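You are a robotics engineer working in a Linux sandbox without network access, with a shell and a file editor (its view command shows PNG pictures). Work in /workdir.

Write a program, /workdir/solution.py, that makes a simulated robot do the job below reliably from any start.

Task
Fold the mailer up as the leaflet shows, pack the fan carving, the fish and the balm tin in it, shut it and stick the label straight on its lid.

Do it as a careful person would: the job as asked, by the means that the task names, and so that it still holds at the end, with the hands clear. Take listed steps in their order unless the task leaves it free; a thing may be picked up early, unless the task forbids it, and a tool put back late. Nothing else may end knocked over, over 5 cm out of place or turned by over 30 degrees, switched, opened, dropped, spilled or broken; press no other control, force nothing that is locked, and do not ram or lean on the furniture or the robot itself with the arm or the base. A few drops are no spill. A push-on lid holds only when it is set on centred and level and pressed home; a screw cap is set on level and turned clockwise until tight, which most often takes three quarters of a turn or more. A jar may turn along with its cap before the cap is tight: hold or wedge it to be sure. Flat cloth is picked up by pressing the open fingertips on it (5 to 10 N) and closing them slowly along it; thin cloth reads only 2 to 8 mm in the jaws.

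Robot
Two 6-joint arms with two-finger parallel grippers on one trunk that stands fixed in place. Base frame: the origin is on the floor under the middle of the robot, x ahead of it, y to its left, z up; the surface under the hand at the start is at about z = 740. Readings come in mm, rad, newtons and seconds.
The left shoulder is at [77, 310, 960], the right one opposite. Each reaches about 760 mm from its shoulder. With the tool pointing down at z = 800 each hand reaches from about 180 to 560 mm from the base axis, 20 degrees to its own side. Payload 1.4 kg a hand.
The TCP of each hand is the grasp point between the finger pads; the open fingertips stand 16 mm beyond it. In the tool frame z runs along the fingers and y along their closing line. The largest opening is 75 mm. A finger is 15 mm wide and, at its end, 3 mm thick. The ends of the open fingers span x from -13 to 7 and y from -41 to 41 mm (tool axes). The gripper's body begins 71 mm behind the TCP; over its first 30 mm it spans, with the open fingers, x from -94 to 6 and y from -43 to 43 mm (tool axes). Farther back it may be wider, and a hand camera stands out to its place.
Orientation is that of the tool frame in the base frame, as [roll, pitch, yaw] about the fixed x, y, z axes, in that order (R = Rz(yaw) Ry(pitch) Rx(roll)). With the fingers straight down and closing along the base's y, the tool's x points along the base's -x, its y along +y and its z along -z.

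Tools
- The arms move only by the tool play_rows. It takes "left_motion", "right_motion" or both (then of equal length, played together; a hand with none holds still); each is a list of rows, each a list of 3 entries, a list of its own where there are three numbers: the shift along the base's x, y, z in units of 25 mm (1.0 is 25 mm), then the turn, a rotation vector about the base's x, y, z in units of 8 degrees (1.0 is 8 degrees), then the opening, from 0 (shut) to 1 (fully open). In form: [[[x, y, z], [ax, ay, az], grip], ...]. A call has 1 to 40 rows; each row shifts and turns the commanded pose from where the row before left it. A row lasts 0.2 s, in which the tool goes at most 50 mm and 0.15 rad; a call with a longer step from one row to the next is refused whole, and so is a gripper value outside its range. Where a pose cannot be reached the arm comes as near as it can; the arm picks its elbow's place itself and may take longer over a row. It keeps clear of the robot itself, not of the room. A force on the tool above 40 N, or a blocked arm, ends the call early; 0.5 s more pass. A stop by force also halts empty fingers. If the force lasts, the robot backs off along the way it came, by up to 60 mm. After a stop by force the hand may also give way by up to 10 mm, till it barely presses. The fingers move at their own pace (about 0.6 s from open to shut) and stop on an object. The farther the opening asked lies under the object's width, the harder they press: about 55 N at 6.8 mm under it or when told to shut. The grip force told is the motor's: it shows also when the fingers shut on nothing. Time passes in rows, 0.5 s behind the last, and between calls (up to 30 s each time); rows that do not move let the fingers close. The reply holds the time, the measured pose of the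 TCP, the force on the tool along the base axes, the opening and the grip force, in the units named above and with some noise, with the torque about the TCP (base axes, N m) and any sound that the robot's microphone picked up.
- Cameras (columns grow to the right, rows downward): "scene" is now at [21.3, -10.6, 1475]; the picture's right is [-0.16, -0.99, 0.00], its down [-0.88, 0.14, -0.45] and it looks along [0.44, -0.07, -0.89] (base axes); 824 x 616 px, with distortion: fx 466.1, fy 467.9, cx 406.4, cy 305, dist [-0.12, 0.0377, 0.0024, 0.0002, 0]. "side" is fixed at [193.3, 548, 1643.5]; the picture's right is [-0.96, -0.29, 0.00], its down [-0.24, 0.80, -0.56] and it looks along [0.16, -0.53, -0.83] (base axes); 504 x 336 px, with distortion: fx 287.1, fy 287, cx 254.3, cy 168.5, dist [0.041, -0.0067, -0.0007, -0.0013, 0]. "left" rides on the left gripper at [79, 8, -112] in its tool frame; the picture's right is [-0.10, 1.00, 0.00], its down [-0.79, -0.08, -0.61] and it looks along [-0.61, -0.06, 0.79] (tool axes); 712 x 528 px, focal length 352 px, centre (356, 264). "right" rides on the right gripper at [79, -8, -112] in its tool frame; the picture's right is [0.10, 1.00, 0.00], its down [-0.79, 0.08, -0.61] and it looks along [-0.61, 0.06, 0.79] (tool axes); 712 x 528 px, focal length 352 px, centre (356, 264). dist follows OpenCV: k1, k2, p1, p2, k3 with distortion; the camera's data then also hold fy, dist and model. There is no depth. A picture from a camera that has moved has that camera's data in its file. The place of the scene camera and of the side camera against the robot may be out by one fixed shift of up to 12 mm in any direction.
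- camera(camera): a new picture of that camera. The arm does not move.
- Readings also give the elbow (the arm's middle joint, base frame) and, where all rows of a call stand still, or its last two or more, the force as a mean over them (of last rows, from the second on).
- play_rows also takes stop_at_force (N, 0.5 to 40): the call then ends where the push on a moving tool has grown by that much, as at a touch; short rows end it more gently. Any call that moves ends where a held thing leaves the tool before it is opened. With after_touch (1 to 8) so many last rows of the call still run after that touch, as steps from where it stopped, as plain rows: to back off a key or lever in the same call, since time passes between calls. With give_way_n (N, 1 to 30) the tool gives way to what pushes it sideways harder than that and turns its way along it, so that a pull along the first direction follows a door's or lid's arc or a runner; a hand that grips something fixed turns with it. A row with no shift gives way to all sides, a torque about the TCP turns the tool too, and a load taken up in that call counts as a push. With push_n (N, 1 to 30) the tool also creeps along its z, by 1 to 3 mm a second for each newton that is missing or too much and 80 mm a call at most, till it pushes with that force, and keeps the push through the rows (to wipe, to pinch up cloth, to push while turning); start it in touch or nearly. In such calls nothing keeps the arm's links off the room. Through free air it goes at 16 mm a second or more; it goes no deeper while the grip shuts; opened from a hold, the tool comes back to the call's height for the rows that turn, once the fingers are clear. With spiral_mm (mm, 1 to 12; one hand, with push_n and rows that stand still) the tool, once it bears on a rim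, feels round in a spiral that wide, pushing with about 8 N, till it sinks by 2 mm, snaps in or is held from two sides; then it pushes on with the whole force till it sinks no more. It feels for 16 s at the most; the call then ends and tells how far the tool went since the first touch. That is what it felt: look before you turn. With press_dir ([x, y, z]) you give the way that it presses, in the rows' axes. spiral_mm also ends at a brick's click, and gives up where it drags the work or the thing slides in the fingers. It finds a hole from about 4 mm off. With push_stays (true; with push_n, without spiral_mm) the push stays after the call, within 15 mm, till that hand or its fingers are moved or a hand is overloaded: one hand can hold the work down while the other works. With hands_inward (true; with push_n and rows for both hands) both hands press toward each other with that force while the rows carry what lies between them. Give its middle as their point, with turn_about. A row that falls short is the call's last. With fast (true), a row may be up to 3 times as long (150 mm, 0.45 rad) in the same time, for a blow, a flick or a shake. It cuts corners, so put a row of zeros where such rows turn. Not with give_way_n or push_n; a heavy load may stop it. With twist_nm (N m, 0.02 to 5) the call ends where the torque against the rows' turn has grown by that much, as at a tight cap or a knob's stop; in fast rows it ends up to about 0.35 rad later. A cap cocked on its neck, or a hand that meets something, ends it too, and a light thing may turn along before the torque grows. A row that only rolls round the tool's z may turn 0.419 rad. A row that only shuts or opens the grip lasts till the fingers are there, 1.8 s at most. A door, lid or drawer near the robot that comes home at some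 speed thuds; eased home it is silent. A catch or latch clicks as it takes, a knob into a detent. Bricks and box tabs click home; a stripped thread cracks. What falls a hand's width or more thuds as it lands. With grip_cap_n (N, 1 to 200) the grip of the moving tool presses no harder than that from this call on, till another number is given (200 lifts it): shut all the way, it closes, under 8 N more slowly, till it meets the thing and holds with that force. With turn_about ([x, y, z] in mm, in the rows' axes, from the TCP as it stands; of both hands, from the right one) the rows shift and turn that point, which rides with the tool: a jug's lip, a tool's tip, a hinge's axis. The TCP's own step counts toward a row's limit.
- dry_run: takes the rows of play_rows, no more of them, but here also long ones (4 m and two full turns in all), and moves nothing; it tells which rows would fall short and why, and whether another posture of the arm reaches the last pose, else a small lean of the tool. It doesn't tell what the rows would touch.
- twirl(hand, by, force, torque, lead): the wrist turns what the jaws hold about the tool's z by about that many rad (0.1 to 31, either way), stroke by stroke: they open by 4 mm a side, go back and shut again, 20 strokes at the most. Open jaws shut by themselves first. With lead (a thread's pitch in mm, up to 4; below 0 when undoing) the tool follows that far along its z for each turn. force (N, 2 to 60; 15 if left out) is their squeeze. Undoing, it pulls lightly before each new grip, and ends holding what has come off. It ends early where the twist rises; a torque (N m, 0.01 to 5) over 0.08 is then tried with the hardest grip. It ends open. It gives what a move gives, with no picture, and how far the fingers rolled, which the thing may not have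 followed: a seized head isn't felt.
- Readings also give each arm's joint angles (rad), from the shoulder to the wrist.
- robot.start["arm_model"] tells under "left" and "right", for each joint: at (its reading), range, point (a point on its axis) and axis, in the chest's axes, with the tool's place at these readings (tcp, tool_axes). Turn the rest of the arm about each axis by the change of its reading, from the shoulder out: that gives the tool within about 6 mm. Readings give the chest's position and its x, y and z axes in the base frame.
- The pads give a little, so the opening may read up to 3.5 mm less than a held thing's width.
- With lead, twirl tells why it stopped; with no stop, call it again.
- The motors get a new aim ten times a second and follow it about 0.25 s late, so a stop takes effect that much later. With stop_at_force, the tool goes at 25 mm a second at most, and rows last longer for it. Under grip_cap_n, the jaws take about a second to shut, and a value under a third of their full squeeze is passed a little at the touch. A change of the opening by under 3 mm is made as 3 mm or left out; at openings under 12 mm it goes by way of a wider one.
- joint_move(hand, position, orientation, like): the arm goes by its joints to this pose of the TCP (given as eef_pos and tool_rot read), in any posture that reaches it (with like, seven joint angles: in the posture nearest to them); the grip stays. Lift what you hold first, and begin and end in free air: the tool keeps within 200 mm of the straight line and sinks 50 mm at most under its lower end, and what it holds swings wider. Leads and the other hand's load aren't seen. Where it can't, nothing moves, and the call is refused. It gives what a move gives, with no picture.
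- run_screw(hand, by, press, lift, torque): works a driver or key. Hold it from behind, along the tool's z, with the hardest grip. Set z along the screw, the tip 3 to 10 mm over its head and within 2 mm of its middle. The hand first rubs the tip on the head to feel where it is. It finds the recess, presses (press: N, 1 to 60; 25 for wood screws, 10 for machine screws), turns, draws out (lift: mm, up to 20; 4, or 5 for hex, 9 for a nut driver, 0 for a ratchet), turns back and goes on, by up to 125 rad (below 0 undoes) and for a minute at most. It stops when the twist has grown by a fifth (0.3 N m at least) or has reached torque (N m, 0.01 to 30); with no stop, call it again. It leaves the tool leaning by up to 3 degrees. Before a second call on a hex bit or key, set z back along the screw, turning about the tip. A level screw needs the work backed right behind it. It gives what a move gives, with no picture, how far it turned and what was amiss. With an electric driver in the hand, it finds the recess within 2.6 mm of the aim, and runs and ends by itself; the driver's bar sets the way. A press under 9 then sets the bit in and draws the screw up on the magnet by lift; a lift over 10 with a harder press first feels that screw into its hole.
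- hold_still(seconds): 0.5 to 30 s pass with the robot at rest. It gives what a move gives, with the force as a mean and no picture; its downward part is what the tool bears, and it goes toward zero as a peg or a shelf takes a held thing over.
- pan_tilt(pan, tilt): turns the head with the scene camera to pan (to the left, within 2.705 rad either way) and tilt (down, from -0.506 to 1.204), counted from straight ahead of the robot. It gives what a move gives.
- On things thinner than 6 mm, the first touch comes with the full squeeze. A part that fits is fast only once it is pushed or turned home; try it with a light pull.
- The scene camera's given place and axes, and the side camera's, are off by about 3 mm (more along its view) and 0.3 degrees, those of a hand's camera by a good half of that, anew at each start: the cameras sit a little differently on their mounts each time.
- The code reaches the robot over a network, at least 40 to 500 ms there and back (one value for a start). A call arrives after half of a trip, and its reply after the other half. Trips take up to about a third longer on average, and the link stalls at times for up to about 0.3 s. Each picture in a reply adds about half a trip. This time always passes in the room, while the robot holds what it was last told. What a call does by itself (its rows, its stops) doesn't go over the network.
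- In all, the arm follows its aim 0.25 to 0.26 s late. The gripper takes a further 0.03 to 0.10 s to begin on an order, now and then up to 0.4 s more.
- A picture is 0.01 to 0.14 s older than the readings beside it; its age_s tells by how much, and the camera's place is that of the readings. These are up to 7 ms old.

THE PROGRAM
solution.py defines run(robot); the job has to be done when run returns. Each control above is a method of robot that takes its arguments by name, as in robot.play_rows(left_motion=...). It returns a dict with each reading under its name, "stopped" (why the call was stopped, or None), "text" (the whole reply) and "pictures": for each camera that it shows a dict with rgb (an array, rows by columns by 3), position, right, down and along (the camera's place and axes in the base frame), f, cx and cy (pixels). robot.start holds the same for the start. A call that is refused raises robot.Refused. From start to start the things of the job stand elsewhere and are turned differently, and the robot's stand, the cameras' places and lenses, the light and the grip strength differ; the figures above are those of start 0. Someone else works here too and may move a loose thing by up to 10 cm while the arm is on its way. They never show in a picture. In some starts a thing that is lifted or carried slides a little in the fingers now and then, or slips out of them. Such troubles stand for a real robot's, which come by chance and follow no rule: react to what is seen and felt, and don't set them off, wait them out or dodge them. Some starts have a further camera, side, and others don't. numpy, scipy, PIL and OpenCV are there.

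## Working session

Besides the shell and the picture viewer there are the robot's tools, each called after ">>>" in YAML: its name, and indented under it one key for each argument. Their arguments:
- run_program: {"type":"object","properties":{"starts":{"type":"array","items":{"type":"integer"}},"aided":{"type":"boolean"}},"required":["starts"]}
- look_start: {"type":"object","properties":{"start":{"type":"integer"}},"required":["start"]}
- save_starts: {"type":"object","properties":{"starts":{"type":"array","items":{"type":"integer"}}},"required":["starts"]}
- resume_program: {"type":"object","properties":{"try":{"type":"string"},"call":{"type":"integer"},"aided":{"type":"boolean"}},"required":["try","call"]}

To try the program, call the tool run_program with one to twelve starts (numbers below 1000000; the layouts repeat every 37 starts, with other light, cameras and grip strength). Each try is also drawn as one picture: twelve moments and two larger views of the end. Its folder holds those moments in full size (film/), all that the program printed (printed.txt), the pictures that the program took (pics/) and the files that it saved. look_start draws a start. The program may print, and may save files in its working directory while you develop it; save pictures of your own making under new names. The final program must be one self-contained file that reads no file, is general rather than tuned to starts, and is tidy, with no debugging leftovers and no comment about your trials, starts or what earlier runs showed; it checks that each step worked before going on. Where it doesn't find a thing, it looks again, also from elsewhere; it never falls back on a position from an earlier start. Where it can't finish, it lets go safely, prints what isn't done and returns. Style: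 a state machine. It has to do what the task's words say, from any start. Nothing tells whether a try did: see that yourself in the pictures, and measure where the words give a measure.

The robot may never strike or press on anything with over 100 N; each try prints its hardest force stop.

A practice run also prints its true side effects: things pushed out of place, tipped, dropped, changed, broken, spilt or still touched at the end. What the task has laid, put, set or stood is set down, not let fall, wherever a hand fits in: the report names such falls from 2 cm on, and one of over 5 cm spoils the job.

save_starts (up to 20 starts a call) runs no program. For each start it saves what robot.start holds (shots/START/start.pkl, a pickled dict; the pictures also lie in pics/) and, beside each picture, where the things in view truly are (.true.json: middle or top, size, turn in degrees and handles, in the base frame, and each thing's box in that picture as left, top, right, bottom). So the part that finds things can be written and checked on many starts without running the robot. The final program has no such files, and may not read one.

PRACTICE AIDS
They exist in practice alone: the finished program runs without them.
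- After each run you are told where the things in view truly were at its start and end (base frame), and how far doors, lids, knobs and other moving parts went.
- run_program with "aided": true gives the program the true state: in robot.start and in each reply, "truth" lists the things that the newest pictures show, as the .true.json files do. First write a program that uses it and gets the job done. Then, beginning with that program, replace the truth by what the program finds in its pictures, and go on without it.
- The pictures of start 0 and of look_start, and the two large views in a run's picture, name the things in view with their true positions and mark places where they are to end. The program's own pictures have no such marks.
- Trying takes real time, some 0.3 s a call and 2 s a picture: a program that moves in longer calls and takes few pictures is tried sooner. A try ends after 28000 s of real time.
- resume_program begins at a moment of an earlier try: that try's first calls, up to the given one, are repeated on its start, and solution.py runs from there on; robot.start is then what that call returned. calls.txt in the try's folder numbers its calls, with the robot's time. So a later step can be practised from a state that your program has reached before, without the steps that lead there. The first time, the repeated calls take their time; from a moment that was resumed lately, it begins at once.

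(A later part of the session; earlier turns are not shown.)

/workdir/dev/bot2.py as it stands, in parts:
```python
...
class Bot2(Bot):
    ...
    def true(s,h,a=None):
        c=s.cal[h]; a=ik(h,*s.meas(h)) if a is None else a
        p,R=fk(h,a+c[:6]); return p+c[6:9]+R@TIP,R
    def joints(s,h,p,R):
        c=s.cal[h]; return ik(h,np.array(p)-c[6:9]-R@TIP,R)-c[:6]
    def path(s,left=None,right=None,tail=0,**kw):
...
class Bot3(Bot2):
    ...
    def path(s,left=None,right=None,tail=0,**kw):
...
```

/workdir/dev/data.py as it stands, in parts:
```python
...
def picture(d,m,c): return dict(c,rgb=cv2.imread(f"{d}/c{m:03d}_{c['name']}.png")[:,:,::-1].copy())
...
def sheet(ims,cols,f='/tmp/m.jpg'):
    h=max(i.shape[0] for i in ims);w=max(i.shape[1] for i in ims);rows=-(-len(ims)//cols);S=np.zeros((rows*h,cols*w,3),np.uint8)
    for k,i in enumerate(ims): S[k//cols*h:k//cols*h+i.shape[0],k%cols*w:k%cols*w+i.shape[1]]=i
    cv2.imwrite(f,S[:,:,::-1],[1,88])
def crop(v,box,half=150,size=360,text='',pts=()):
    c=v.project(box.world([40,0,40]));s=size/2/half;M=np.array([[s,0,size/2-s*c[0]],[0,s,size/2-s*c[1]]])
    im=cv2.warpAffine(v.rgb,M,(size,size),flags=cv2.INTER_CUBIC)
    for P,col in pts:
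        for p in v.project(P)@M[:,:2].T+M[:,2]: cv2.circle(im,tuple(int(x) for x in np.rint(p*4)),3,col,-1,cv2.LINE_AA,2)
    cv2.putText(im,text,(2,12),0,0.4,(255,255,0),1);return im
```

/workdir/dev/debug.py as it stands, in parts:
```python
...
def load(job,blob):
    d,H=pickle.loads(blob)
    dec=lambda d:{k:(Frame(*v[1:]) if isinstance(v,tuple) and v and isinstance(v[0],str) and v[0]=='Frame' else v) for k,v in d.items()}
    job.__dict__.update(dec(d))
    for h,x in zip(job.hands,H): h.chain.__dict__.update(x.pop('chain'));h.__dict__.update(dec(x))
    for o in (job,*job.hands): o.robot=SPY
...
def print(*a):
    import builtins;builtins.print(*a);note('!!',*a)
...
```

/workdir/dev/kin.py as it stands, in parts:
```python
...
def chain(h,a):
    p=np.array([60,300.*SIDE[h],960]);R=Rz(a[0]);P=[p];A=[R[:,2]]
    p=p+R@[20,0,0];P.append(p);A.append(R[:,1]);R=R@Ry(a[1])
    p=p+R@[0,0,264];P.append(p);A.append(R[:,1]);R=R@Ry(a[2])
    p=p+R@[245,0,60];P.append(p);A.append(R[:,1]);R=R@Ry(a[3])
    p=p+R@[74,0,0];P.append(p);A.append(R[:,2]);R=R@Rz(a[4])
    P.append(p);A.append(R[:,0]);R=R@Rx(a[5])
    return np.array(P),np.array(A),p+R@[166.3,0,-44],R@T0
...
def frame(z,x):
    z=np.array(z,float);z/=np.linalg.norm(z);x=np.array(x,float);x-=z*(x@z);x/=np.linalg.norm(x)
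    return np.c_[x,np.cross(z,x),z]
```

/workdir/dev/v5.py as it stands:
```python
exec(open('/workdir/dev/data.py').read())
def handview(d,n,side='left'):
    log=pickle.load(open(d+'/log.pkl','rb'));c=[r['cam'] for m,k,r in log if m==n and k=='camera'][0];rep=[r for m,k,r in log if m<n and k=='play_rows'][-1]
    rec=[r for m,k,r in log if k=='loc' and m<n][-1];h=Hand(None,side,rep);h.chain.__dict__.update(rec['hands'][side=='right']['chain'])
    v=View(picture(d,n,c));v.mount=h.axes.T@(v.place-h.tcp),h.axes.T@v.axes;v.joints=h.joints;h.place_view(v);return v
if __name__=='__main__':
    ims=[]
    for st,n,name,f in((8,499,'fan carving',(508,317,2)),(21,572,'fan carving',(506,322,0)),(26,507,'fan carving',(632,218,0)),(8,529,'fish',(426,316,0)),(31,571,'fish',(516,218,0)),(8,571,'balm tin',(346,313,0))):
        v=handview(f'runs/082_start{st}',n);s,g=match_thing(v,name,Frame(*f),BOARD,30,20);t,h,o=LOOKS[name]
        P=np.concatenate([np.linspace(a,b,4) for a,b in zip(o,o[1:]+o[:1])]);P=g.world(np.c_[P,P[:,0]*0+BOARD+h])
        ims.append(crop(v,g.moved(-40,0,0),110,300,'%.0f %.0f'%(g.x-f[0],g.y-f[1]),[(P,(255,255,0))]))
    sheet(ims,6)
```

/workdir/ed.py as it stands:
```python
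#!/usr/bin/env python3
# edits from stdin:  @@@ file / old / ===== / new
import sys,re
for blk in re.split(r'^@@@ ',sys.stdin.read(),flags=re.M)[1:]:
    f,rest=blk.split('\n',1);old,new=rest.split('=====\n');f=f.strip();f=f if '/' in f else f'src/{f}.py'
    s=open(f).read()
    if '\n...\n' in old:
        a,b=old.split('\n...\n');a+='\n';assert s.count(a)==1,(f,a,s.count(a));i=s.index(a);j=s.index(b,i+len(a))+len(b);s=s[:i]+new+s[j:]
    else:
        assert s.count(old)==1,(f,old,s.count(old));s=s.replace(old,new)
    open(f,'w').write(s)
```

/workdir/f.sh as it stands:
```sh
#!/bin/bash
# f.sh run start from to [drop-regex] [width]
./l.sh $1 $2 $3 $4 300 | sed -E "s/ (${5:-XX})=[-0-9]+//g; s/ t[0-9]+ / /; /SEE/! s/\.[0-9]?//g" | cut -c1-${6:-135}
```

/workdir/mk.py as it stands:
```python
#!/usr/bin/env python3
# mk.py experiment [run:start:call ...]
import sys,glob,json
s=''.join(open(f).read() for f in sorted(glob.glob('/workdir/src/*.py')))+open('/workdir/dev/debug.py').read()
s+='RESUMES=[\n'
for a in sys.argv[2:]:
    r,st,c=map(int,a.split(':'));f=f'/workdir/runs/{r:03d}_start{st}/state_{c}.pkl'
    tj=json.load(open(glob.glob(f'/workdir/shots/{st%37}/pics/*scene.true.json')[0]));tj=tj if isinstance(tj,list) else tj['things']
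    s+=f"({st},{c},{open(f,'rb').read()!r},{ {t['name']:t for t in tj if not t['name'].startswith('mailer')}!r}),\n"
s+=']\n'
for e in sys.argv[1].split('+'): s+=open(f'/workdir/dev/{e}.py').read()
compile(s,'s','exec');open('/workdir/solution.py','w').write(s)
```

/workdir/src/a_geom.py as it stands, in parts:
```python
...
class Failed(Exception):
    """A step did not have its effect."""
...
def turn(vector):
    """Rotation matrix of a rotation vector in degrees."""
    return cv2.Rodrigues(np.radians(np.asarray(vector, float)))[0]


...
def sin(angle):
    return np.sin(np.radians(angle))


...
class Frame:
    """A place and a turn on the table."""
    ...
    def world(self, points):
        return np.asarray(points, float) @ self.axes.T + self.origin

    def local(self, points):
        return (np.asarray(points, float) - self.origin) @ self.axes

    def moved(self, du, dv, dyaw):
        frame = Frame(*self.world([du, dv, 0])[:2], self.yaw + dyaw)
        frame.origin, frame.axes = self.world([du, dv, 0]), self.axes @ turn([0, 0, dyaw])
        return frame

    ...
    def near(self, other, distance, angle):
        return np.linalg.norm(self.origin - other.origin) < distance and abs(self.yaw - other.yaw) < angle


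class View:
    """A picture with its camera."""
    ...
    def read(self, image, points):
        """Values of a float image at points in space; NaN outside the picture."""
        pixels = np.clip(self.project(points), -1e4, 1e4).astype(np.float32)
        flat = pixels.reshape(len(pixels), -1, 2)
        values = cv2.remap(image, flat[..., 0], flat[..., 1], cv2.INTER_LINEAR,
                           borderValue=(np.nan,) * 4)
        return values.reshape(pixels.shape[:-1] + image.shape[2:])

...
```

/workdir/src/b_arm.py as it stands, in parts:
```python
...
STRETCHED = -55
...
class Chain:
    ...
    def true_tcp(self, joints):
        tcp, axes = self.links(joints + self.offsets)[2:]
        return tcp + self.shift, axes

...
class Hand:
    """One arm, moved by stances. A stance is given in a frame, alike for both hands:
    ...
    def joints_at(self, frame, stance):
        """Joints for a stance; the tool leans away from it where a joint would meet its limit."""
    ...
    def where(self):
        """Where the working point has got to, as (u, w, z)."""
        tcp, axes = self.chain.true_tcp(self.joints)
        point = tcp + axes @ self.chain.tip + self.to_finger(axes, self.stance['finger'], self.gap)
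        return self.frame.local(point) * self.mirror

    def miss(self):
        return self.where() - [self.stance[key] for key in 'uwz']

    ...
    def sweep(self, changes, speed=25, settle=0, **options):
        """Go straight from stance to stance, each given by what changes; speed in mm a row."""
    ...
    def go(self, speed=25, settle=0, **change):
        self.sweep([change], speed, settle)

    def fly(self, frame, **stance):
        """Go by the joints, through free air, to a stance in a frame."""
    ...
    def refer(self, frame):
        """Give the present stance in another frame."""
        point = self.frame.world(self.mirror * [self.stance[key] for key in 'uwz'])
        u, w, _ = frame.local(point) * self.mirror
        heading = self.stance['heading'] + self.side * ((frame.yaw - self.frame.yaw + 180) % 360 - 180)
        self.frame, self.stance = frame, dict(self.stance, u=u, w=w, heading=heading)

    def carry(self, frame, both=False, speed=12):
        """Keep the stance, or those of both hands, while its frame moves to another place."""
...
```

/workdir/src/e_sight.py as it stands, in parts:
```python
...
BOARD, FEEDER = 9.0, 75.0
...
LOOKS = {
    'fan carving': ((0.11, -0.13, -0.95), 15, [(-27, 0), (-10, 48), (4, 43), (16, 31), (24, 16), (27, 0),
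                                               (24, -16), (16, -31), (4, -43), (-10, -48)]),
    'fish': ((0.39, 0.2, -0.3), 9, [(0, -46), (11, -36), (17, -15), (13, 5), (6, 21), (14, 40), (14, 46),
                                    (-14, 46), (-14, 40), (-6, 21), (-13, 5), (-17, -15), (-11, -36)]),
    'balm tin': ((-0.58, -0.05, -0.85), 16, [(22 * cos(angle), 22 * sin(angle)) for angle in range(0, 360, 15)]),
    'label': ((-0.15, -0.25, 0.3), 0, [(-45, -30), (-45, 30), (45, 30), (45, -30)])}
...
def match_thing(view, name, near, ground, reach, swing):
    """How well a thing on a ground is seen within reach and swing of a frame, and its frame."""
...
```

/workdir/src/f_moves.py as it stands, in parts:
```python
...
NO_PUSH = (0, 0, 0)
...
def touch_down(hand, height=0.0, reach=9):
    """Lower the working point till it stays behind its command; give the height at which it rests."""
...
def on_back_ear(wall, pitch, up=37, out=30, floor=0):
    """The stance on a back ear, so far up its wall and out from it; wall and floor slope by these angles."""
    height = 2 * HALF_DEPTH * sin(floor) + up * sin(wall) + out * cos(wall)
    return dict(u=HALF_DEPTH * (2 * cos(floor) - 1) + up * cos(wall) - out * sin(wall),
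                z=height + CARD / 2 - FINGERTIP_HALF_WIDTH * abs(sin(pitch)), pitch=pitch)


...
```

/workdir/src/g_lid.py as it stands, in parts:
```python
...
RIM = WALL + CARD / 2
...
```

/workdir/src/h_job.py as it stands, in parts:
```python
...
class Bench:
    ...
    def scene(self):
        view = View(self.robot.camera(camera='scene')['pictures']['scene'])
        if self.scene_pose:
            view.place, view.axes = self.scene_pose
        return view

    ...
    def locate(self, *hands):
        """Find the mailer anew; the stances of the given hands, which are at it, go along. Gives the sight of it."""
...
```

```bash
cd /workdir && cp -r src old/src_083 && cat dev/data.py && ./ed.py <<'E'
@@@ src/e_sight.py
# Each thing's tint against that of the table, the height of its outline, and that outline.
=====
# Each thing's tint against that of the table, the height up to which it has its full outline, and that outline.
@@@ src/e_sight.py
        finds = []
        for yaw in np.arange(-swing, swing + 0.1, step):
...
            kernel = np.subtract(*[cv2.GaussianBlur(shape, (0, 0), blur / cell) for blur in (1.5, 5)])
=====
        eye, finds = near.local(view.place), []
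        flank = eye[:2] * height / (eye[2] - ground) * (name != 'balm tin')
        for yaw in np.arange(-swing, swing + 0.1, step):
            shape = np.zeros((2 * rim + 1,) * 2, np.float32)
            for shift in np.linspace(0, flank, 6):
                corners = ((np.array(outline) @ turn([0, 0, yaw])[:2, :2].T + shift) / cell + rim)[:, ::-1]
                cv2.fillPoly(shape, [np.int32(corners * 16)], 1, shift=4)
            kernel = np.subtract(*[cv2.GaussianBlur(shape, (0, 0), blur / cell) for blur in (1.5, 5)])
@@@ src/e_sight.py
        rim, span = int(68 / cell), int(reach / cell)
=====
        rim, span = int(80 / cell), int(reach / cell)
E
cat > dev/v6.py <<'E'
__name__='x';exec(open('/workdir/dev/v5.py').read())
import re,sys
ims=[]
for d in sorted(glob.glob(f'runs/{sys.argv[1]}_start*')):
    log=pickle.load(open(d+'/log.pkl','rb'));o=d[-7:]+' ';seen=set()
    for l in open(d+'/out.txt'):
        m=re.match(r'(\d+) SEE (fan carving|fish|balm tin) (\S+) at (\S+) (\S+) (\S+) err \[(.*?)\]',l)
        if not m: continue
        n=int(m[1]);name=m[2];hand=os.path.exists(f'{d}/c{n}_left.png');k=(name,hand);
        if sum(x[:2]==k for x in seen)>hand: continue
        seen.add(k+(n,));e=np.array(m[7].split(),float);f=Frame(float(m[4]),float(m[5]),float(m[6]));t=f.moved(0,0,-e[2]).moved(-e[0],-e[1],0)
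        if hand: v=handview(d,n)
        else:
            v=View(picture(d,n,[r['cam'] for m_,k_,r in log if m_==n and k_=='camera'][0]));v.place,v.axes=[r for m_,k_,r in log if k_=='loc'][0]['scene_pose']
        s,g=match_thing(v,name,t,BOARD,30,20);p=t.local(g.origin)
        o+='%s%s %.0f(%.0f,%.0f,%.0f) '%(name[1],'h' if hand else 'S',s*100,p[0],p[1],g.yaw-t.yaw)
        if hand and d.endswith(('t3','t8')):
            _,h,ol=LOOKS[name];P=np.concatenate([np.linspace(a,b,4) for a,b in zip(ol,ol[1:]+ol[:1])]);P=g.world(np.c_[P,P[:,0]*0+BOARD+h]);ims.append(crop(v,g.moved(-40,0,0),110,240,'',[(P,(255,255,0))]))
    print(o)
sheet(ims,6)
E
python3 dev/v6.py 083
```

```text
import glob,pickle,os,sys,time
exec(''.join(open(f).read() for f in sorted(glob.glob('/workdir/src/*.py'))))
np.set_printoptions(precision=1,suppress=True,linewidth=200)
def note(*a):pass
def records(d):
    log=pickle.load(open(d+'/log.pkl','rb'));cams={n:r['cam'] for n,k,r in log if k=='camera'}
    for n,k,r in log:
        if k=='loc':
            r=dict(r,n=n,dir=d,cams={});m=n
            while m in cams and (m==n or cams[m]['name']!='scene'): r['cams'][cams[m]['name']]=(m,cams[m]);m+=1
            r['first']=min(cams.items(),key=lambda c:c[0]);yield r
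def picture(d,m,c): return dict(c,rgb=cv2.imread(f"{d}/c{m:03d}_{c['name']}.png")[:,:,::-1].copy())
def view_of(r,name='scene'):
    v=View(picture(r['dir'],*(r['first'] if name=='first' else r['cams'][name])))
    if name in('scene','first'): v.place,v.axes=r['scene_pose']
    else:
        h=r['hands'][name=='right'];ch=Chain(1 if name=='left' else -1);ch.__dict__.update(h['chain']);tcp,ax=ch.true_tcp(h['joints'])
        v.place,v.axes=tcp+ax@h['axes'].T@(v.place-h['tcp']),ax@h['axes'].T@v.axes
    return v
def sheet(ims,cols,f='/tmp/m.jpg'):
    h=max(i.shape[0] for i in ims);w=max(i.shape[1] for i in ims);rows=-(-len(ims)//cols);S=np.zeros((rows*h,cols*w,3),np.uint8)
    for k,i in enumerate(ims): S[k//cols*h:k//cols*h+i.shape[0],k%cols*w:k%cols*w+i.shape[1]]=i
    cv2.imwrite(f,S[:,:,::-1],[1,88])
def crop(v,box,half=150,size=360,text='',pts=()):
    c=v.project(box.world([40,0,40]));s=size/2/half;M=np.array([[s,0,size/2-s*c[0]],[0,s,size/2-s*c[1]]])
    im=cv2.warpAffine(v.rgb,M,(size,size),flags=cv2.INTER_CUBIC)
    for P,col in pts:
        for p in v.project(P)@M[:,:2].T+M[:,2]: cv2.circle(im,tuple(int(x) for x in np.rint(p*4)),3,col,-1,cv2.LINE_AA,2)
    cv2.putText(im,text,(2,12),0,0.4,(255,255,0),1);return im
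_start0 aS 56(-1,1,-4) iS 53(1,-0,-8) aS 64(0,2,0) ah 48(-2,8,-4) ah 36(-1,8,-6) ih 49(-4,10,-0) ih 39(-4,8,-0) ah 48(-4,6,0) ah 21(-5,4,0) 
start12 aS 54(1,1,-4) iS 43(1,-2,-10) aS 61(1,1,0) ah 47(-2,10,-4) ah 37(-3,13,0) ih 47(-4,12,-1) ih 36(-4,10,-1) ah 41(-4,4,0) ah 26(-3,3,0) 
start17 aS 51(-0,0,-0) iS 45(5,6,-2) aS 34(1,2,0) ah 42(1,4,-1) ah 29(1,6,-2) 
start19 aS 60(-1,1,-3) iS 49(-1,-1,-9) aS 57(0,2,0) ah 60(2,-0,-4) ah 49(0,-3,-4) ih 55(-3,-1,0) ih 47(-2,-6,0) ah 55(-0,-2,0) ah 22(-2,1,0) 
start20 aS 53(-2,-3,-10) iS 48(2,-2,-11) aS 60(2,0,0) ah 52(-3,1,-4) ah 42(-1,0,-6) ih 55(-3,5,0) ih 43(-4,2,-0) ah 43(-4,4,0) ah 20(-4,4,0) 
start21 aS 55(-2,1,-6) iS 48(-0,7,4) aS 71(0,2,0) ah 52(-4,0,-4) ah 38(-3,1,-6) ih 53(-6,2,-0) ih 41(-5,-2,-0) ah 54(-5,0,0) ah 21(-5,2,0) 
start22 aS 51(0,-2,-6) iS 45(2,-2,-9) aS 65(2,1,0) ah 47(3,11,0) ah 32(2,12,-0) 
start23 aS 63(-1,0,-4) iS 52(0,1,-5) aS 75(-0,1,0) ah 60(3,-4,-4) ah 51(2,-5,-3) ih 57(-2,-3,0) ih 45(-0,-7,0) ah 73(-1,0,0) ah 32(-1,-1,0) 
start26 aS 51(0,-1,-4) iS 45(2,-2,-11) aS 58(0,0,0) ah 47(1,6,-4) ah 37(1,9,-0) 
_start3 aS 52(-1,-3,-10) iS 51(1,7,2) aS 76(1,0,0) ah 49(-2,5,-4) ah 31(-1,4,-4) ih 37(-6,7,0) ih 24(-6,3,0) ah 37(-5,3,0) ah 25(-5,2,0) 
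start31 aS 51(-2,-0,-10) iS 44(0,-2,-12) aS 47(-0,2,0) ah 49(4,7,-4) ah 37(6,8,-6) ih 50(-2,9,-1) ih 38(-2,6,-0) ah 56(-2,6,0) ah 23(-3,6,0) 
_start8 aS 57(-1,-1,-6) iS 51(1,5,4) aS 66(1,2,0) ah 52(-2,3,-4) ah 40(-2,4,-6) ih 54(-5,5,0) ih 44(-4,2,0) ah 62(-3,5,0) ah 24(-3,3,0) 
```

```bash
cd /workdir && cp old/src_083/e_sight.py src/e_sight.py && cat > /tmp/r.py <<'E'
exec(open('/workdir/dev/data.py').read())
for st,spot in((26,(627,218,0)),(22,(610,371,-1)),(17,(612,262,-5)),(12,(604,270,0)),(26,(630,370,-13)),(26,(630,170,10)),(21,(498,315,0)),(3,(553,160,-3))):
    d=f'runs/083_start{st}';log=pickle.load(open(d+'/log.pkl','rb'));rep=[r for m,k,r in log if k=='play_rows'][-1];rec=[r for m,k,r in log if k=='loc'][-1]
    h=Hand(None,'left',rep);h.chain.__dict__.update(rec['hands'][0]['chain']);o=f'{st} {spot} '
    for hd,p in((90,31),(72,31),(72,40),(72,50),(65,35),(65,45)):
        j=h.joints_at(Frame(*spot),dict(h.PLAIN,u=0,w=0,z=11,heading=hd,pitch=p,gap=60));ax=h.chain.true_tcp(j)[1]
        o+=' | %d,%d: slope %.0f el %.0f'%(hd,p,np.degrees(np.arcsin(ax[2,1])),j[2])
    print(o)
E
python3 /tmp/r.py; for i in $(seq 0 36); do python3 -c "
import json,glob
t=json.load(open(glob.glob('shots/$i/pics/*scene.true.json')[0]));t=t if isinstance(t,list) else t['things']
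print(*[($i,*map(int,x['centre'][:2]),int(x['yaw']+90)) for x in t if x['name']=='fan carving'],end='')"; done
```

```text
26 (627, 218, 0)  | 90,31: slope 11 el -55 | 72,31: slope 4 el -55 | 72,40: slope 1 el -55 | 72,50: slope 0 el -48 | 65,35: slope 0 el -53 | 65,45: slope -0 el -38
22 (610, 371, -1)  | 90,31: slope 15 el -55 | 72,31: slope 8 el -55 | 72,40: slope 8 el -55 | 72,50: slope 10 el -55 | 65,35: slope 5 el -55 | 65,45: slope 4 el -55
17 (612, 262, -5)  | 90,31: slope 10 el -55 | 72,31: slope 3 el -55 | 72,40: slope 2 el -55 | 72,50: slope 1 el -55 | 65,35: slope 0 el -50 | 65,45: slope -0 el -41
12 (604, 270, 0)  | 90,31: slope 5 el -55 | 72,31: slope -0 el -44 | 72,40: slope -0 el -37 | 72,50: slope -0 el -32 | 65,35: slope -0 el -32 | 65,45: slope -0 el -23
26 (630, 370, -13)  | 90,31: slope 19 el -55 | 72,31: slope 16 el -55 | 72,40: slope 19 el -55 | 72,50: slope 23 el -55 | 65,35: slope 14 el -55 | 65,45: slope 16 el -55
26 (630, 170, 10)  | 90,31: slope 7 el -55 | 72,31: slope 1 el -55 | 72,40: slope -0 el -40 | 72,50: slope -0 el -27 | 65,35: slope -0 el -41 | 65,45: slope -0 el -25
21 (498, 315, 0)  | 90,31: slope 0 el -4 | 72,31: slope -0 el 7 | 72,40: slope -0 el 8 | 72,50: slope 0 el 8 | 65,35: slope 0 el 13 | 65,45: slope 0 el 15
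3 (553, 160, -3)  | 90,31: slope -0 el -31 | 72,31: slope 0 el -16 | 72,40: slope -0 el -9 | 72,50: slope 0 el -3 | 65,35: slope 0 el -8 | 65,45: slope 0 el 1
(0, 550, 215, 0)(1, 613, 255, -4)(2, 597, 307, -4)(3, 553, 155, -3)(4, 553, 314, -1)(5, 500, 315, 0)(6, 554, 316, 1)(7, 543, 319, 0)(8, 503, 315, 0)(9, 546, 307, -4)(10, 574, 319, 0)(11, 498, 306, -5)(12, 600, 265, 0)(13, 598, 264, -1)(14, 524, 304, -4)(15, 550, 265, 0)(16, 500, 315, 0)(17, 609, 252, -5)(18, 620, 252, -3)(19, 523, 326, -13)(20, 550, 165, 0)(21, 500, 315, 0)(22, 614, 365, -1)(23, 521, 282, -10)(24, 500, 315, 0)(25, 550, 315, 0)(26, 625, 217, 0)(27, 541, 354, -4)(28, 563, 209, -2)(29, 550, 165, 0)(30, 500, 315, 0)(31, 600, 215, 0)(32, 537, 268, 1)(33, 550, 215, 0)(34, 588, 267, 1)(35, 550, 265, 0)(36, 613, 253, -4)
```

```bash
cd /workdir && ./ed.py <<'E'
@@@ src/a_geom.py
    def sloped(self, height, angle):
=====
    def toward(self, other, share):
        return Frame(*[a + (b - a) * share for a, b in zip((self.x, self.y, self.yaw), (other.x, other.y, other.yaw))])

    def sloped(self, height, angle):
@@@ src/b_arm.py
        old, new = [np.array([each.x, each.y, each.yaw]) for each in (self.frame, frame)]
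...
        hands = (self, self.other)[:1 + both]
=====
        count = int(np.linalg.norm([*(frame.origin - self.frame.origin), 3 * (frame.yaw - self.frame.yaw)]) / speed) + 1
        frames = [self.frame.toward(frame, share) for share in np.arange(1, count + 1) / count]
        hands = (self, self.other)[:1 + both]
@@@ src/b_arm.py
            excess[0] += np.clip(0.2 * (STRETCHED - joints[2]), 0, 2)
=====
            excess[0] += np.clip(0.2 * (np.clip(joints[2], STRETCHED, high[2]) - joints[2]), -2, 2)
@@@ src/f_moves.py
        hand.go(push=(0, 0, -10))
        spot = hand.mirror * [0, 135, 0]
...
        hand.go(u=u, w=w, push=(0, 0, -6))
=====
        hand.go(push=(0, 0, -5))
        spot = hand.mirror * [0, 135, 0]
        way = (goal.world(spot) - box.world(spot)) @ goal.axes * hand.mirror
        hand.stance['push'] = way * 6 / max(np.linalg.norm(way), 8) - [0, 0, 5]
    for share in 0.1, 0.4, 0.7, 1, 1, 1, 1:
        for hand in hands:
            lack = np.r_[np.clip(0.35 * hand.miss()[:2], -2, 2), np.clip(0.5 * (15 - hand.force[2]), -4, 3)]
            hand.stance['push'] = hand.stance['push'] - lack
        hands[0].carry(box.toward(goal, share), both=True)
    for hand in hands:
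        u, w, _ = hand.where()
        hand.go(u=u, w=w, push=(0, 0, -4))
@@@ src/g_pack.py
# Each thing's width, where along its length it is held, and the stance in which it is laid in the box.
...
    hand.sweep([dict(z=30, speed=8), dict(z=RIM + 25), dict(u=-8), dict(w=250)])
=====
# Each thing's width, where along its length and under which heading it is taken, and the stance for laying it down.
GOODS = {'fan carving': (54, 2, 68, dict(u=7, w=-39, heading=0, pitch=32, roll=7)),
         'fish': (34, -7, 90, dict(u=7, w=13, heading=0, pitch=31, roll=0)),
         'balm tin': (49, 0, 90, dict(u=1, w=49, heading=90, pitch=8, roll=-6))}


def hover(hand, name, spot):
    width, _, heading, place = GOODS[name]
    hand.fly(spot, **dict(place, u=-10, w=25, z=80, heading=heading, gap=min(width + 26, 74)))


def straddle(hand, spot, hold):
    """Bring the pads, which lie behind the leaning fingertips, over the place where a thing is to be held."""
    heading = hand.stance['heading']
    hand.refer(spot)
    hand.go(u=0, w=hold - hand.stance['pitch'] / 3, z=BOARD + 32, heading=heading, settle=2)


def pick(hand, name):
    """Take the thing under the fingers across its width, and lift it clear of the others."""
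    width, _, _, place = GOODS[name]
    lag = hand.miss()[2]
    ground = touch_down(hand, BOARD + 4, 20) - hand.gap / 2 * abs(sin(place['roll']))
    hand.sweep([dict(z=ground + 2 - max(lag, 0)), dict(gap=0)], settle=4, grip_cap_n=25)
    hand.laden = True
    hand.go(z=ground + 45, speed=10)
    if abs(hand.gap - width) > 7:
        raise Failed(f'the {name} is not between the fingers')


def lay(hand, name, box, hold):
    """Carry the held thing round the wing and over the wall, and ease it down and up to its neighbour."""
    width, _, _, place = GOODS[name]
    hand.refer(box)
    beside = max(hand.stance['w'], 255)
    hand.sweep([dict(w=beside), dict(place, u=-6, w=beside, z=60), dict(w=165, z=RIM + 24), dict(w=place['w'] + 7)])
    hand.go(u=place['u'] - hold)
    hand.sweep([dict(z=34, speed=16), dict(z=28, speed=3)])
    lag = hand.miss()[2]
    for z in np.arange(24, -12, -2.5):
        hand.go(z=z, w=place['w'] + np.interp(z, (8, 16), (0, 7)))
        if hand.miss()[2] > lag + 2.5:
            break
    if hand.gap < width - 12:
        raise Failed(f'the {name} has slipped from the fingers')
    hand.laden = False
    hand.sweep([dict(gap=hand.gap + 7)], settle=2, grip_cap_n=200)
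    hand.sweep([dict(z=30, speed=8), dict(z=RIM + 25), dict(u=-8), dict(w=250)])
@@@ src/h_job.py
        left.go(settle=16)
=====
        left.go(settle=3)
E
./f.sh 083 21 425 452 '[LR](o|i|fe|be)' 190 | cut -c1-130
```

```text
426 raise_back* r [60 96 50] m[-8 1 2] F[-6 -3 0] p1 g2 | [366,-3,742] -89 0 B=40
== saved 426 -> raise_front t451
427 LOC 370 -1 1 moved [-8 -1] err [0 1 -0] [41] 
429 raise_front* l [-103 60 99] m[-1 0 -0] F[-0 1 1] p0 g30 | [366,-3,741] -90 0 B=40 F=1
431 press_down l [-105 61 2] m[-3 1 0] F[-4 1 22] p-0 g29 | [366,-3,741] -90 0 B=40
433 turn_back_wall r [-46 97 147] m[-2 2 0] F[2 1 -0] p50 g0 | [364,-3,761] -89 19 F=18
 STOP 435 stopped in row 1 (right hand): the held thing left the tool; the commanded pose is now the measured one
439 turn_back_wall r [36 93 106] m[-2 -1 -1] F[-4 -2 -0] p20 g0 | [367,-3,744] -89 2 B=16 F=2
441 tip_box l [-101 61 52] m[0 1 -2] F[0 -0 -3] p0 g30 | [367,-3,741] -90 0 B=19 F=12
443 turn_back_wall r [71 85 58] m[1 -9 8] F[-3 0 12] p4 g0 | [367,-3,749] -90 6 B=18 F=12 L=10
444 LOC 370 -3 0 moved [0 -2] err [-1 -1 -0] [21,22] 
445 FIT front=26/12 BADFIT;
447 raise_front r [58 96 43] m[-7 1 -4] F[5 2 -1] p6 g0 | [359,-35,744] -92 2 B=18 F=14
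448 LOC 365 -33 -2 moved [-4 -30] err [1 0 0] [29,33] 
!! Setback in raise_front: the mailer has moved
== saved 448 -> recover t484
450 let_go l [263 65 50] m[-3 4 -3] F[1 -1 -0] p-1 g46 | [359,-35,742] -92 0 B=18 F=14
452 let_go l [267 61 148] m[1 0 -1] F[0 -1 -1] p-0 g46 | [359,-35,742] -92 0 B=18
```

```bash
cd /workdir && ./ed.py <<'E'
@@@ src/f_moves.py
    hand.sweep([on_back_ear(wall, wall + lean, floor=floor) for wall, floor in np.linspace(start, end, 12)], settle=1)
=====
    hand.sweep([on_back_ear(wall, wall + lean, floor=floor) for wall, floor in np.linspace(start, end, 12)], settle=1)
    if hand.gap < 0.8:
        raise Failed('the back ear has slipped from the fingers')
@@@ src/h_job.py
    def raise_front(self):
        self.locate()
=====
    def raise_front(self):
        self.locate(self.right)
E
grep -h " turn_back_wall " runs/083_start*/out.txt | sed -E 's/.*gap ([0-9.]+).*/\1/' | sort -n | uniq -c | tr '\n' ' '; echo; for d in runs/083_start*; do n=$(grep "saved.*-> raise_front" $d/out.txt | head -1 | cut -d' ' -f3); grep -A1 -B1 "saved $n " $d/out.txt | grep -v saved | cut -c1-85 | tr '\n' ' ' | sed -E 's/ +/ /g'; echo; done; ./mk.py full && python3 dev/fake.py 2>&1 | tail -12 | cut -c1-150
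```

```text
      3 0.0      16 1.9      26 2.0       6 2.1      20 2.2       6 2.3 
338 raise_back* r t426 at [62.3 97.8 50.6] miss [-7.4 2.8 2.7] F [-5.3 -1.6 1.8] p 339 LOC 366 -109 -1 moved [-12.5 -5.5] err [-1.5 -1.7 -0.6] [30, 31] 
351 raise_back* r t383 at [60.9 98.5 49.7] miss [-8.8 3.5 1.8] F [-7. -2.4 1.5] p 352 LOC 366 -46 1 moved [-12. -2.] err [ 0.1 -0.2 0.3] [39] 
394 raise_back* r t422 at [61.5 97. 48. ] miss [-8.2 2. 0.1] F [-5. -2.3 1.4] p 395 LOC 370 -46 1 moved [-8. -1.5] err [0.3 2. 0. ] [35] 
556 raise_back* r t578 at [62.9 97.9 51.6] miss [-6.8 2.9 3.7] F [-7.5 -3.6 1.4] p 557 LOC 368 49 0 moved [-10.2 -3. ] err [ 1.1 1. -0.2] [39] 
333 raise_back* r t436 at [64.4 96.7 50.2] miss [-5.4 1.7 2.3] F [-5.9 -1.1 0.4] p 334 LOC 367 -154 0 moved [-10.8 -2.5] err [ 0.3 0.2 -0.1] [35] 
426 raise_back* r t451 at [60.8 96.5 50. ] miss [-8.9 1.5 2. ] F [-6.4 -3. 0.8] p 427 LOC 370 -1 1 moved [-8. -1.5] err [ 0.2 1. -0. ] [41] 
353 raise_back* r t344 at [65. 96.6 49.5] miss [-4.7 1.6 1.5] F [-6.7 -4. 1.1] p 354 LOC 370 48 0 moved [-8. -1.3] err [-0.6 -0.7 -0.1] [40] 
370 raise_back* r t364 at [ 48.5 100.3 50.5] miss [-21.2 5.3 2.6] F [-10.1 -4.6 371 LOC 352 -6 -0 moved [-26. -7.2] err [0.1 0.3 0.3] [38] 
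382 raise_back* r t391 at [60.8 97.2 47.1] miss [-8.9 2.2 -0.8] F [-6.2 -1.6 1. ] p 383 LOC 369 -102 1 moved [-9.2 -0.5] err [ 0.3 0.9 -0. ] [37] 
370 raise_back* r t371 at [62.5 97.3 49.1] miss [-7.2 2.3 1.2] F [-6.3 -1.5 1.7] p 371 LOC 366 -143 1 moved [-11.7 -3.2] err [ 0.1 -1.4 0.1] [35] 
351 raise_back* r t361 at [64.9 97.7 49.8] miss [-4.9 2.7 1.9] F [-6.6 -1.6 0.3] p 352 LOC 371 -104 0 moved [-7. -2.5] err [-0.1 2.2 -0. ] [32] 
313 raise_back* r t384 at [63.5 96.5 49.7] miss [-6.2 1.5 1.8] F [-4.8 -2.1 0.9] p 314 LOC 367 -5 1 moved [-11. -3.] err [-0.8 -0.4 0.1] [36] 
Not done: sticking the label on straight
320 -70 844.0 {('hold_lid', 'l'): 3, ('fold_wing', 'r'): 16, ('fold_wing', 'l'): 8, ('leave_wing', 'r'): 6}
(20, 30) {'w': 189, 'z': 45, 'finger': 1, 'u': -5, 'roll': 50, 'pitch': 15, 'gap': 30}
(30, 30) {'w': 180, 'z': 60, 'finger': 1, 'u': -5, 'roll': 50, 'pitch': 15, 'gap': 30}
(50, 42) {'w': 149, 'z': 93, 'finger': 1, 'u': -5, 'roll': 50, 'pitch': 15, 'gap': 30}
(70, 52) {'w': 107, 'z': 108, 'finger': 1, 'u': 0, 'roll': 50, 'pitch': 24, 'gap': 30}
(88, 62) {'w': 64, 'z': 103, 'finger': 1, 'u': 5, 'roll': 49, 'pitch': 32, 'gap': 60}
(88, 85) {'w': 51, 'z': 88, 'finger': 1, 'u': 5, 'roll': 28, 'pitch': 38, 'gap': 64}
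(88, 100) {'w': 46, 'z': 75, 'finger': 1, 'u': 5, 'roll': 15, 'pitch': 42, 'gap': 67}
(89, 125) {'w': 50, 'z': 52, 'finger': 1, 'u': 5, 'roll': 3, 'pitch': 42, 'gap': 59}
(89, 155) {'w': 68, 'z': 32, 'finger': 1, 'u': 5, 'roll': 3, 'pitch': 42, 'gap': 34}
(45, 85) {'w': 123, 'z': 97, 'finger': 1, 'u': -5, 'roll': 50, 'pitch': 15, 'gap': 33}
```

```bash
cd /workdir && ./ed.py <<'E'
@@@ src/h_job.py
    def raise_front(self):
        self.locate(self.right)
=====
    def raise_front(self):
        self.locate()
@@@ src/h_job.py
        right.carry(self.box)
        return self.raise_front
=====
        right.carry(self.box)
        right.sweep([dict(push=(5, 0, 0))] * 4 + [dict(push=NO_PUSH)])
        return self.raise_front
E
echo "MAX_SETBACKS=3" > dev/full.py; ./mk.py full && python3 dev/fake.py 2>&1 | grep -i "error\|done\|Traceback\|Setback"
```

```text
Not done: sticking the label on straight
Not done: sticking the label on straight
Not done: sticking the label on straight
```

>>> run_program:
  starts: [22,63,17,19,58,40,1,18,29,27,36,5]
  aided: true

```text
start 22: the program ran to its end; ended at 943 s after 878 calls; force stops 0; side effects: none; picture: runs/084_start22/film.png
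truly, at the start (base frame, mm): mailer middle [362.0, 27.0, 741.0], turned -96.0 degrees; fan carving middle [614.0, 365.0, 757.0], turned -91.0 degrees; mailer inside top [366.0, 27.0, 743.0], turned -96.0 degrees; fish middle [534.0, 368.0, 757.0], turned -91.0 degrees; balm tin middle [454.0, 369.0, 757.0], turned -91.0 degrees; label middle [513.0, -291.0, 815.0], turned -97.0 degrees; mailer right front ear middle [254.0, -85.0, 741.0], turned to -0.0 degrees (shut 90.0, open 0.0); mailer front wall middle [265.0, 37.0, 741.0], turned to 0.0 degrees (shut 90.0, open 0.0); mailer right outer wall middle [349.0, -107.0, 741.0], turned to 0.0 degrees (shut 90.0, open 0.0); mailer right wall top middle [345.0, -147.0, 741.0], turned to 0.0 degrees (shut 90.0, open 0.0); mailer right inner wall middle [341.0, -186.0, 741.0], turned to 0.0 degrees (shut 90.0, open 0.0); mailer right back ear middle [446.0, -104.0, 741.0], turned to 0.0 degrees (shut 90.0, open 0.0); mailer back wall middle [460.0, 17.0, 741.0], turned to -0.0 degrees (shut 90.0, open 0.0); yellow duster middle [358.0, 516.0, 758.0], its own corners [[267.0, 554.0, 741.0], [249.0, 509.0, 741.0], [448.0, 515.0, 741.0], [398.0, 585.0, 743.0]], 31% lying open; mailer left front ear middle [278.0, 159.0, 741.0], turned to -0.0 degrees (shut 90.0, open 0.0); mailer left outer wall middle [376.0, 162.0, 741.0], turned to 0.0 degrees (shut 90.0, open 0.0)
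truly, at the end (base frame, mm): mailer middle [379.0, 20.0, 741.0], turned -98.0 degrees; fan carving middle [384.0, -20.0, 751.0], turned -23.0 degrees; mailer inside top [383.0, 19.0, 743.0], turned -98.0 degrees; fish middle [392.0, 37.0, 751.0], turned -11.0 degrees; balm tin middle [386.0, 78.0, 751.0], turned -104.0 degrees; label middle [513.0, -291.0, 815.0], turned -97.0 degrees; yellow duster middle [358.0, 516.0, 758.0], its own corners [[267.0, 554.0, 741.0], [249.0, 509.0, 741.0], [448.0, 515.0, 741.0], [398.0, 585.0, 743.0]], 31% lying open; order board middle [534.0, 367.0, 744.0], turned -91.0 degrees; label feeder middle [551.0, -296.0, 777.0], turned -97.0 degrees; blue duster middle [583.0, 524.0, 755.0], its own corners [[560.0, 517.0, 746.0], [515.0, 492.0, 741.0], [694.0, 496.0, 741.0], [690.0, 620.0, 741.0]], 35% lying open; mailer left wall top middle [393.0, 114.0, 815.0], turned to 82.7 degrees (shut 90.0, open 0.0); mailer left front ear middle [359.0, 119.0, 777.0], turned to 89.6 degrees (shut 90.0, open 0.0); mailer left lid wing middle [387.0, 103.0, 830.0], turned to 96.9 degrees (shut 90.0, open 0.0); mailer left outer wall middle [393.0, 117.0, 778.0], turned to 89.7 degrees (shut 90.0, open 0.0); mailer left inner wall middle [392.0, 110.0, 779.0], turned to 96.7 degrees (shut 90.0, open 0.0); mailer left back ear middle [426.0, 109.0, 776.0], turned to 89.6 degrees (shut 90.0, open 0.0)
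truly, parts that move: mailer right front ear turns from 90 (shut) to 0 (open) degrees: -0 at the start, -0 to 172 on the way, 89.6 at the end; mailer front wall turns from 90 (shut) to 0 (open) degrees: 0 at the start, 0 to 91.1 on the way, 89.9 at the end; mailer right outer wall turns from 90 (shut) to 0 (open) degrees: 0 at the start, 0 to 90.4 on the way, 89.6 at the end; mailer right wall top turns from 90 (shut) to 0 (open) degrees: 0 at the start, 0 to 91.6 on the way, 88.8 at the end; mailer right inner wall turns from 90 (shut) to 0 (open) degrees: 0 at the start, 0 to 139.9 on the way, 90.7 at the end; mailer right back ear turns from 90 (shut) to 0 (open) degrees: 0 at the start, 0 to 172 on the way, 89.6 at the end; mailer back wall turns from 90 (shut) to 0 (open) degrees: -0 at the start, -0 to 92.2 on the way, 91.1 at the end; mailer left front ear turns from 90 (shut) to 0 (open) degrees: -0 at the start, -0 to 172 on the way, 89.6 at the end
Setback in crease_tuck: the tuck flap does not fold
Setback in crease_tuck: the tuck flap does not fold
Setback in shut_lid: the lid does not stay shut
Setback in shut_lid: the lid does not stay shut

start 63: the program ran to its end; ended at 1076 s after 861 calls; force stops 0; side effects: none; picture: runs/084_start63/film.png
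truly, at the start (base frame, mm): mailer middle [409.0, -119.0, 741.0], turned -100.0 degrees; fan carving middle [625.0, 217.0, 757.0], turned -90.0 degrees; mailer inside top [413.0, -120.0, 743.0], turned -100.0 degrees; fish middle [545.0, 218.0, 757.0], turned -90.0 degrees; balm tin middle [465.0, 216.0, 757.0], turned -90.0 degrees; label middle [510.0, -450.0, 815.0], turned -90.0 degrees; yellow duster middle [358.0, 366.0, 758.0], its own corners [[268.0, 404.0, 741.0], [249.0, 359.0, 741.0], [448.0, 365.0, 741.0], [398.0, 435.0, 743.0]], 31% lying open; mailer front wall middle [313.0, -102.0, 741.0], turned to 0.0 degrees (shut 90.0, open 0.0); mailer right front ear middle [292.0, -222.0, 741.0], turned to -0.0 degrees (shut 90.0, open 0.0); mailer right outer wall middle [384.0, -252.0, 741.0], turned to 0.0 degrees (shut 90.0, open 0.0); mailer right wall top middle [377.0, -291.0, 741.0], turned to 0.0 degrees (shut 90.0, open 0.0); mailer left front ear middle [336.0, 19.0, 741.0], turned to -0.0 degrees (shut 90.0, open 0.0); mailer right inner wall middle [370.0, -330.0, 741.0], turned to 0.0 degrees (shut 90.0, open 0.0); mailer back wall middle [505.0, -137.0, 741.0], turned to -0.0 degrees (shut 90.0, open 0.0); mailer right back ear middle [482.0, -257.0, 741.0], turned to 0.0 degrees (shut 90.0, open 0.0); mailer left outer wall middle [433.0, 14.0, 741.0], turned to 0.0 degrees (shut 90.0, open 0.0)
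truly, at the end (base frame, mm): mailer middle [362.0, -44.0, 741.0], turned -93.0 degrees; fan carving middle [367.0, -86.0, 751.0], turned -27.0 degrees; mailer inside top [366.0, -44.0, 743.0], turned -93.0 degrees; fish middle [372.0, -37.0, 751.0], turned -1.0 degrees; balm tin middle [369.0, 3.0, 751.0], turned -94.0 degrees; label middle [361.0, -64.0, 814.0], turned -93.0 degrees; yellow duster middle [358.0, 366.0, 758.0], its own corners [[268.0, 404.0, 741.0], [249.0, 359.0, 741.0], [448.0, 365.0, 741.0], [398.0, 435.0, 743.0]], 31% lying open; label feeder middle [548.0, -450.0, 777.0], turned -90.0 degrees; mailer right wall top middle [357.0, -139.0, 815.0], turned to 87.1 degrees (shut 90.0, open 0.0); mailer right outer wall middle [357.0, -142.0, 778.0], turned to 89.6 degrees (shut 90.0, open 0.0); blue duster middle [584.0, 374.0, 755.0], its own corners [[560.0, 367.0, 746.0], [515.0, 342.0, 741.0], [694.0, 345.0, 741.0], [690.0, 470.0, 741.0]], 35% lying open; mailer right front ear middle [323.0, -137.0, 777.0], turned to 89.6 degrees (shut 90.0, open 0.0); mailer right inner wall middle [358.0, -135.0, 779.0], turned to 92.4 degrees (shut 90.0, open 0.0); mailer right back ear middle [391.0, -140.0, 776.0], turned to 89.6 degrees (shut 90.0, open 0.0); mailer right lid wing middle [360.0, -125.0, 786.0], turned to 103.1 degrees (shut 90.0, open 0.0); order board middle [545.0, 216.0, 744.0], turned -90.0 degrees
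truly, parts that move: mailer front wall turns from 90 (shut) to 0 (open) degrees: 0 at the start, 0 to 90.1 on the way, 89.5 at the end; mailer right front ear turns from 90 (shut) to 0 (open) degrees: -0 at the start, -0 to 172 on the way, 89.6 at the end; mailer right outer wall turns from 90 (shut) to 0 (open) degrees: 0 at the start, -0.1 to 90.4 on the way, 89.6 at the end; mailer right wall top turns from 90 (shut) to 0 (open) degrees: 0 at the start, -0.5 to 89 on the way, 87.1 at the end; mailer left front ear turns from 90 (shut) to 0 (open) degrees: -0 at the start, -0 to 172 on the way, 89.6 at the end; mailer right inner wall turns from 90 (shut) to 0 (open) degrees: 0 at the start, 0 to 140.7 on the way, 92.4 at the end; mailer back wall turns from 90 (shut) to 0 (open) degrees: -0 at the start, -0 to 92.2 on the way, 90.7 at the end; mailer right back ear turns from 90 (shut) to 0 (open) degrees: 0 at the start, 0 to 172 on the way, 89.6 at the end
The mailer is packed, shut and labelled.

start 17: the program ran to its end; ended at 992 s after 912 calls; force stops 0; side effects: none; picture: runs/084_start17/film.png
truly, at the start (base frame, mm): mailer middle [350.0, -71.0, 741.0], turned -56.0 degrees; fan carving middle [609.0, 252.0, 757.0], turned -95.0 degrees; mailer inside top [354.0, -69.0, 743.0], turned -56.0 degrees; fish middle [529.0, 260.0, 757.0], turned -95.0 degrees; balm tin middle [449.0, 265.0, 757.0], turned -95.0 degrees; label middle [509.0, -395.0, 815.0], turned -85.0 degrees; mailer front wall middle [270.0, -127.0, 741.0], turned to 0.0 degrees (shut 90.0, open 0.0); mailer right front ear middle [340.0, -227.0, 741.0], turned to -0.0 degrees (shut 90.0, open 0.0); mailer right outer wall middle [427.0, -183.0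, 741.0], turned to 0.0 degrees (shut 90.0, open 0.0); mailer left front ear middle [201.0, -25.0, 741.0], turned to -0.0 degrees (shut 90.0, open 0.0); yellow duster middle [358.0, 416.0, 758.0], its own corners [[268.0, 454.0, 741.0], [249.0, 409.0, 741.0], [448.0, 415.0, 741.0], [398.0, 485.0, 743.0]], 31% lying open; mailer right wall top middle [449.0, -216.0, 741.0], turned to 0.0 degrees (shut 90.0, open 0.0); mailer back wall middle [431.0, -16.0, 741.0], turned to -0.0 degrees (shut 90.0, open 0.0); mailer left outer wall middle [274.0, 40.0, 741.0], turned to 0.0 degrees (shut 90.0, open 0.0); mailer right back ear middle [499.0, -118.0, 741.0], turned to 0.0 degrees (shut 90.0, open 0.0); mailer right inner wall middle [471.0, -248.0, 741.0], turned to 0.0 degrees (shut 90.0, open 0.0)
truly, at the end (base frame, mm): mailer middle [350.0, -10.0, 741.0], turned -92.0 degrees; fan carving middle [353.0, -52.0, 751.0], turned -21.0 degrees; mailer inside top [354.0, -10.0, 743.0], turned -92.0 degrees; fish middle [354.0, -1.0, 751.0], turned -2.0 degrees; balm tin middle [354.0, 40.0, 751.0], turned -98.0 degrees; label middle [350.0, -27.0, 814.0], turned -93.0 degrees; yellow duster middle [358.0, 416.0, 758.0], its own corners [[268.0, 454.0, 741.0], [249.0, 409.0, 741.0], [448.0, 415.0, 741.0], [398.0, 485.0, 743.0]], 31% lying open; label feeder middle [547.0, -392.0, 777.0], turned -85.0 degrees; blue duster middle [583.0, 424.0, 755.0], its own corners [[560.0, 417.0, 746.0], [515.0, 392.0, 741.0], [694.0, 396.0, 741.0], [690.0, 520.0, 741.0]], 35% lying open; order board middle [529.0, 259.0, 744.0], turned -95.0 degrees; mailer right wall top middle [346.0, -105.0, 815.0], turned to 83.9 degrees (shut 90.0, open 0.0); mailer left wall top middle [354.0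, 85.0, 815.0], turned to 82.3 degrees (shut 90.0, open 0.0); mailer right outer wall middle [346.0, -108.0, 778.0], turned to 89.7 degrees (shut 90.0, open 0.0); mailer right front ear middle [312.0, -103.0, 777.0], turned to 89.6 degrees (shut 90.0, open 0.0); mailer left front ear middle [320.0, 87.0, 777.0], turned to 89.6 degrees (shut 90.0, open 0.0); mailer left outer wall middle [354.0, 89.0, 778.0], turned to 89.7 degrees (shut 90.0, open 0.0)
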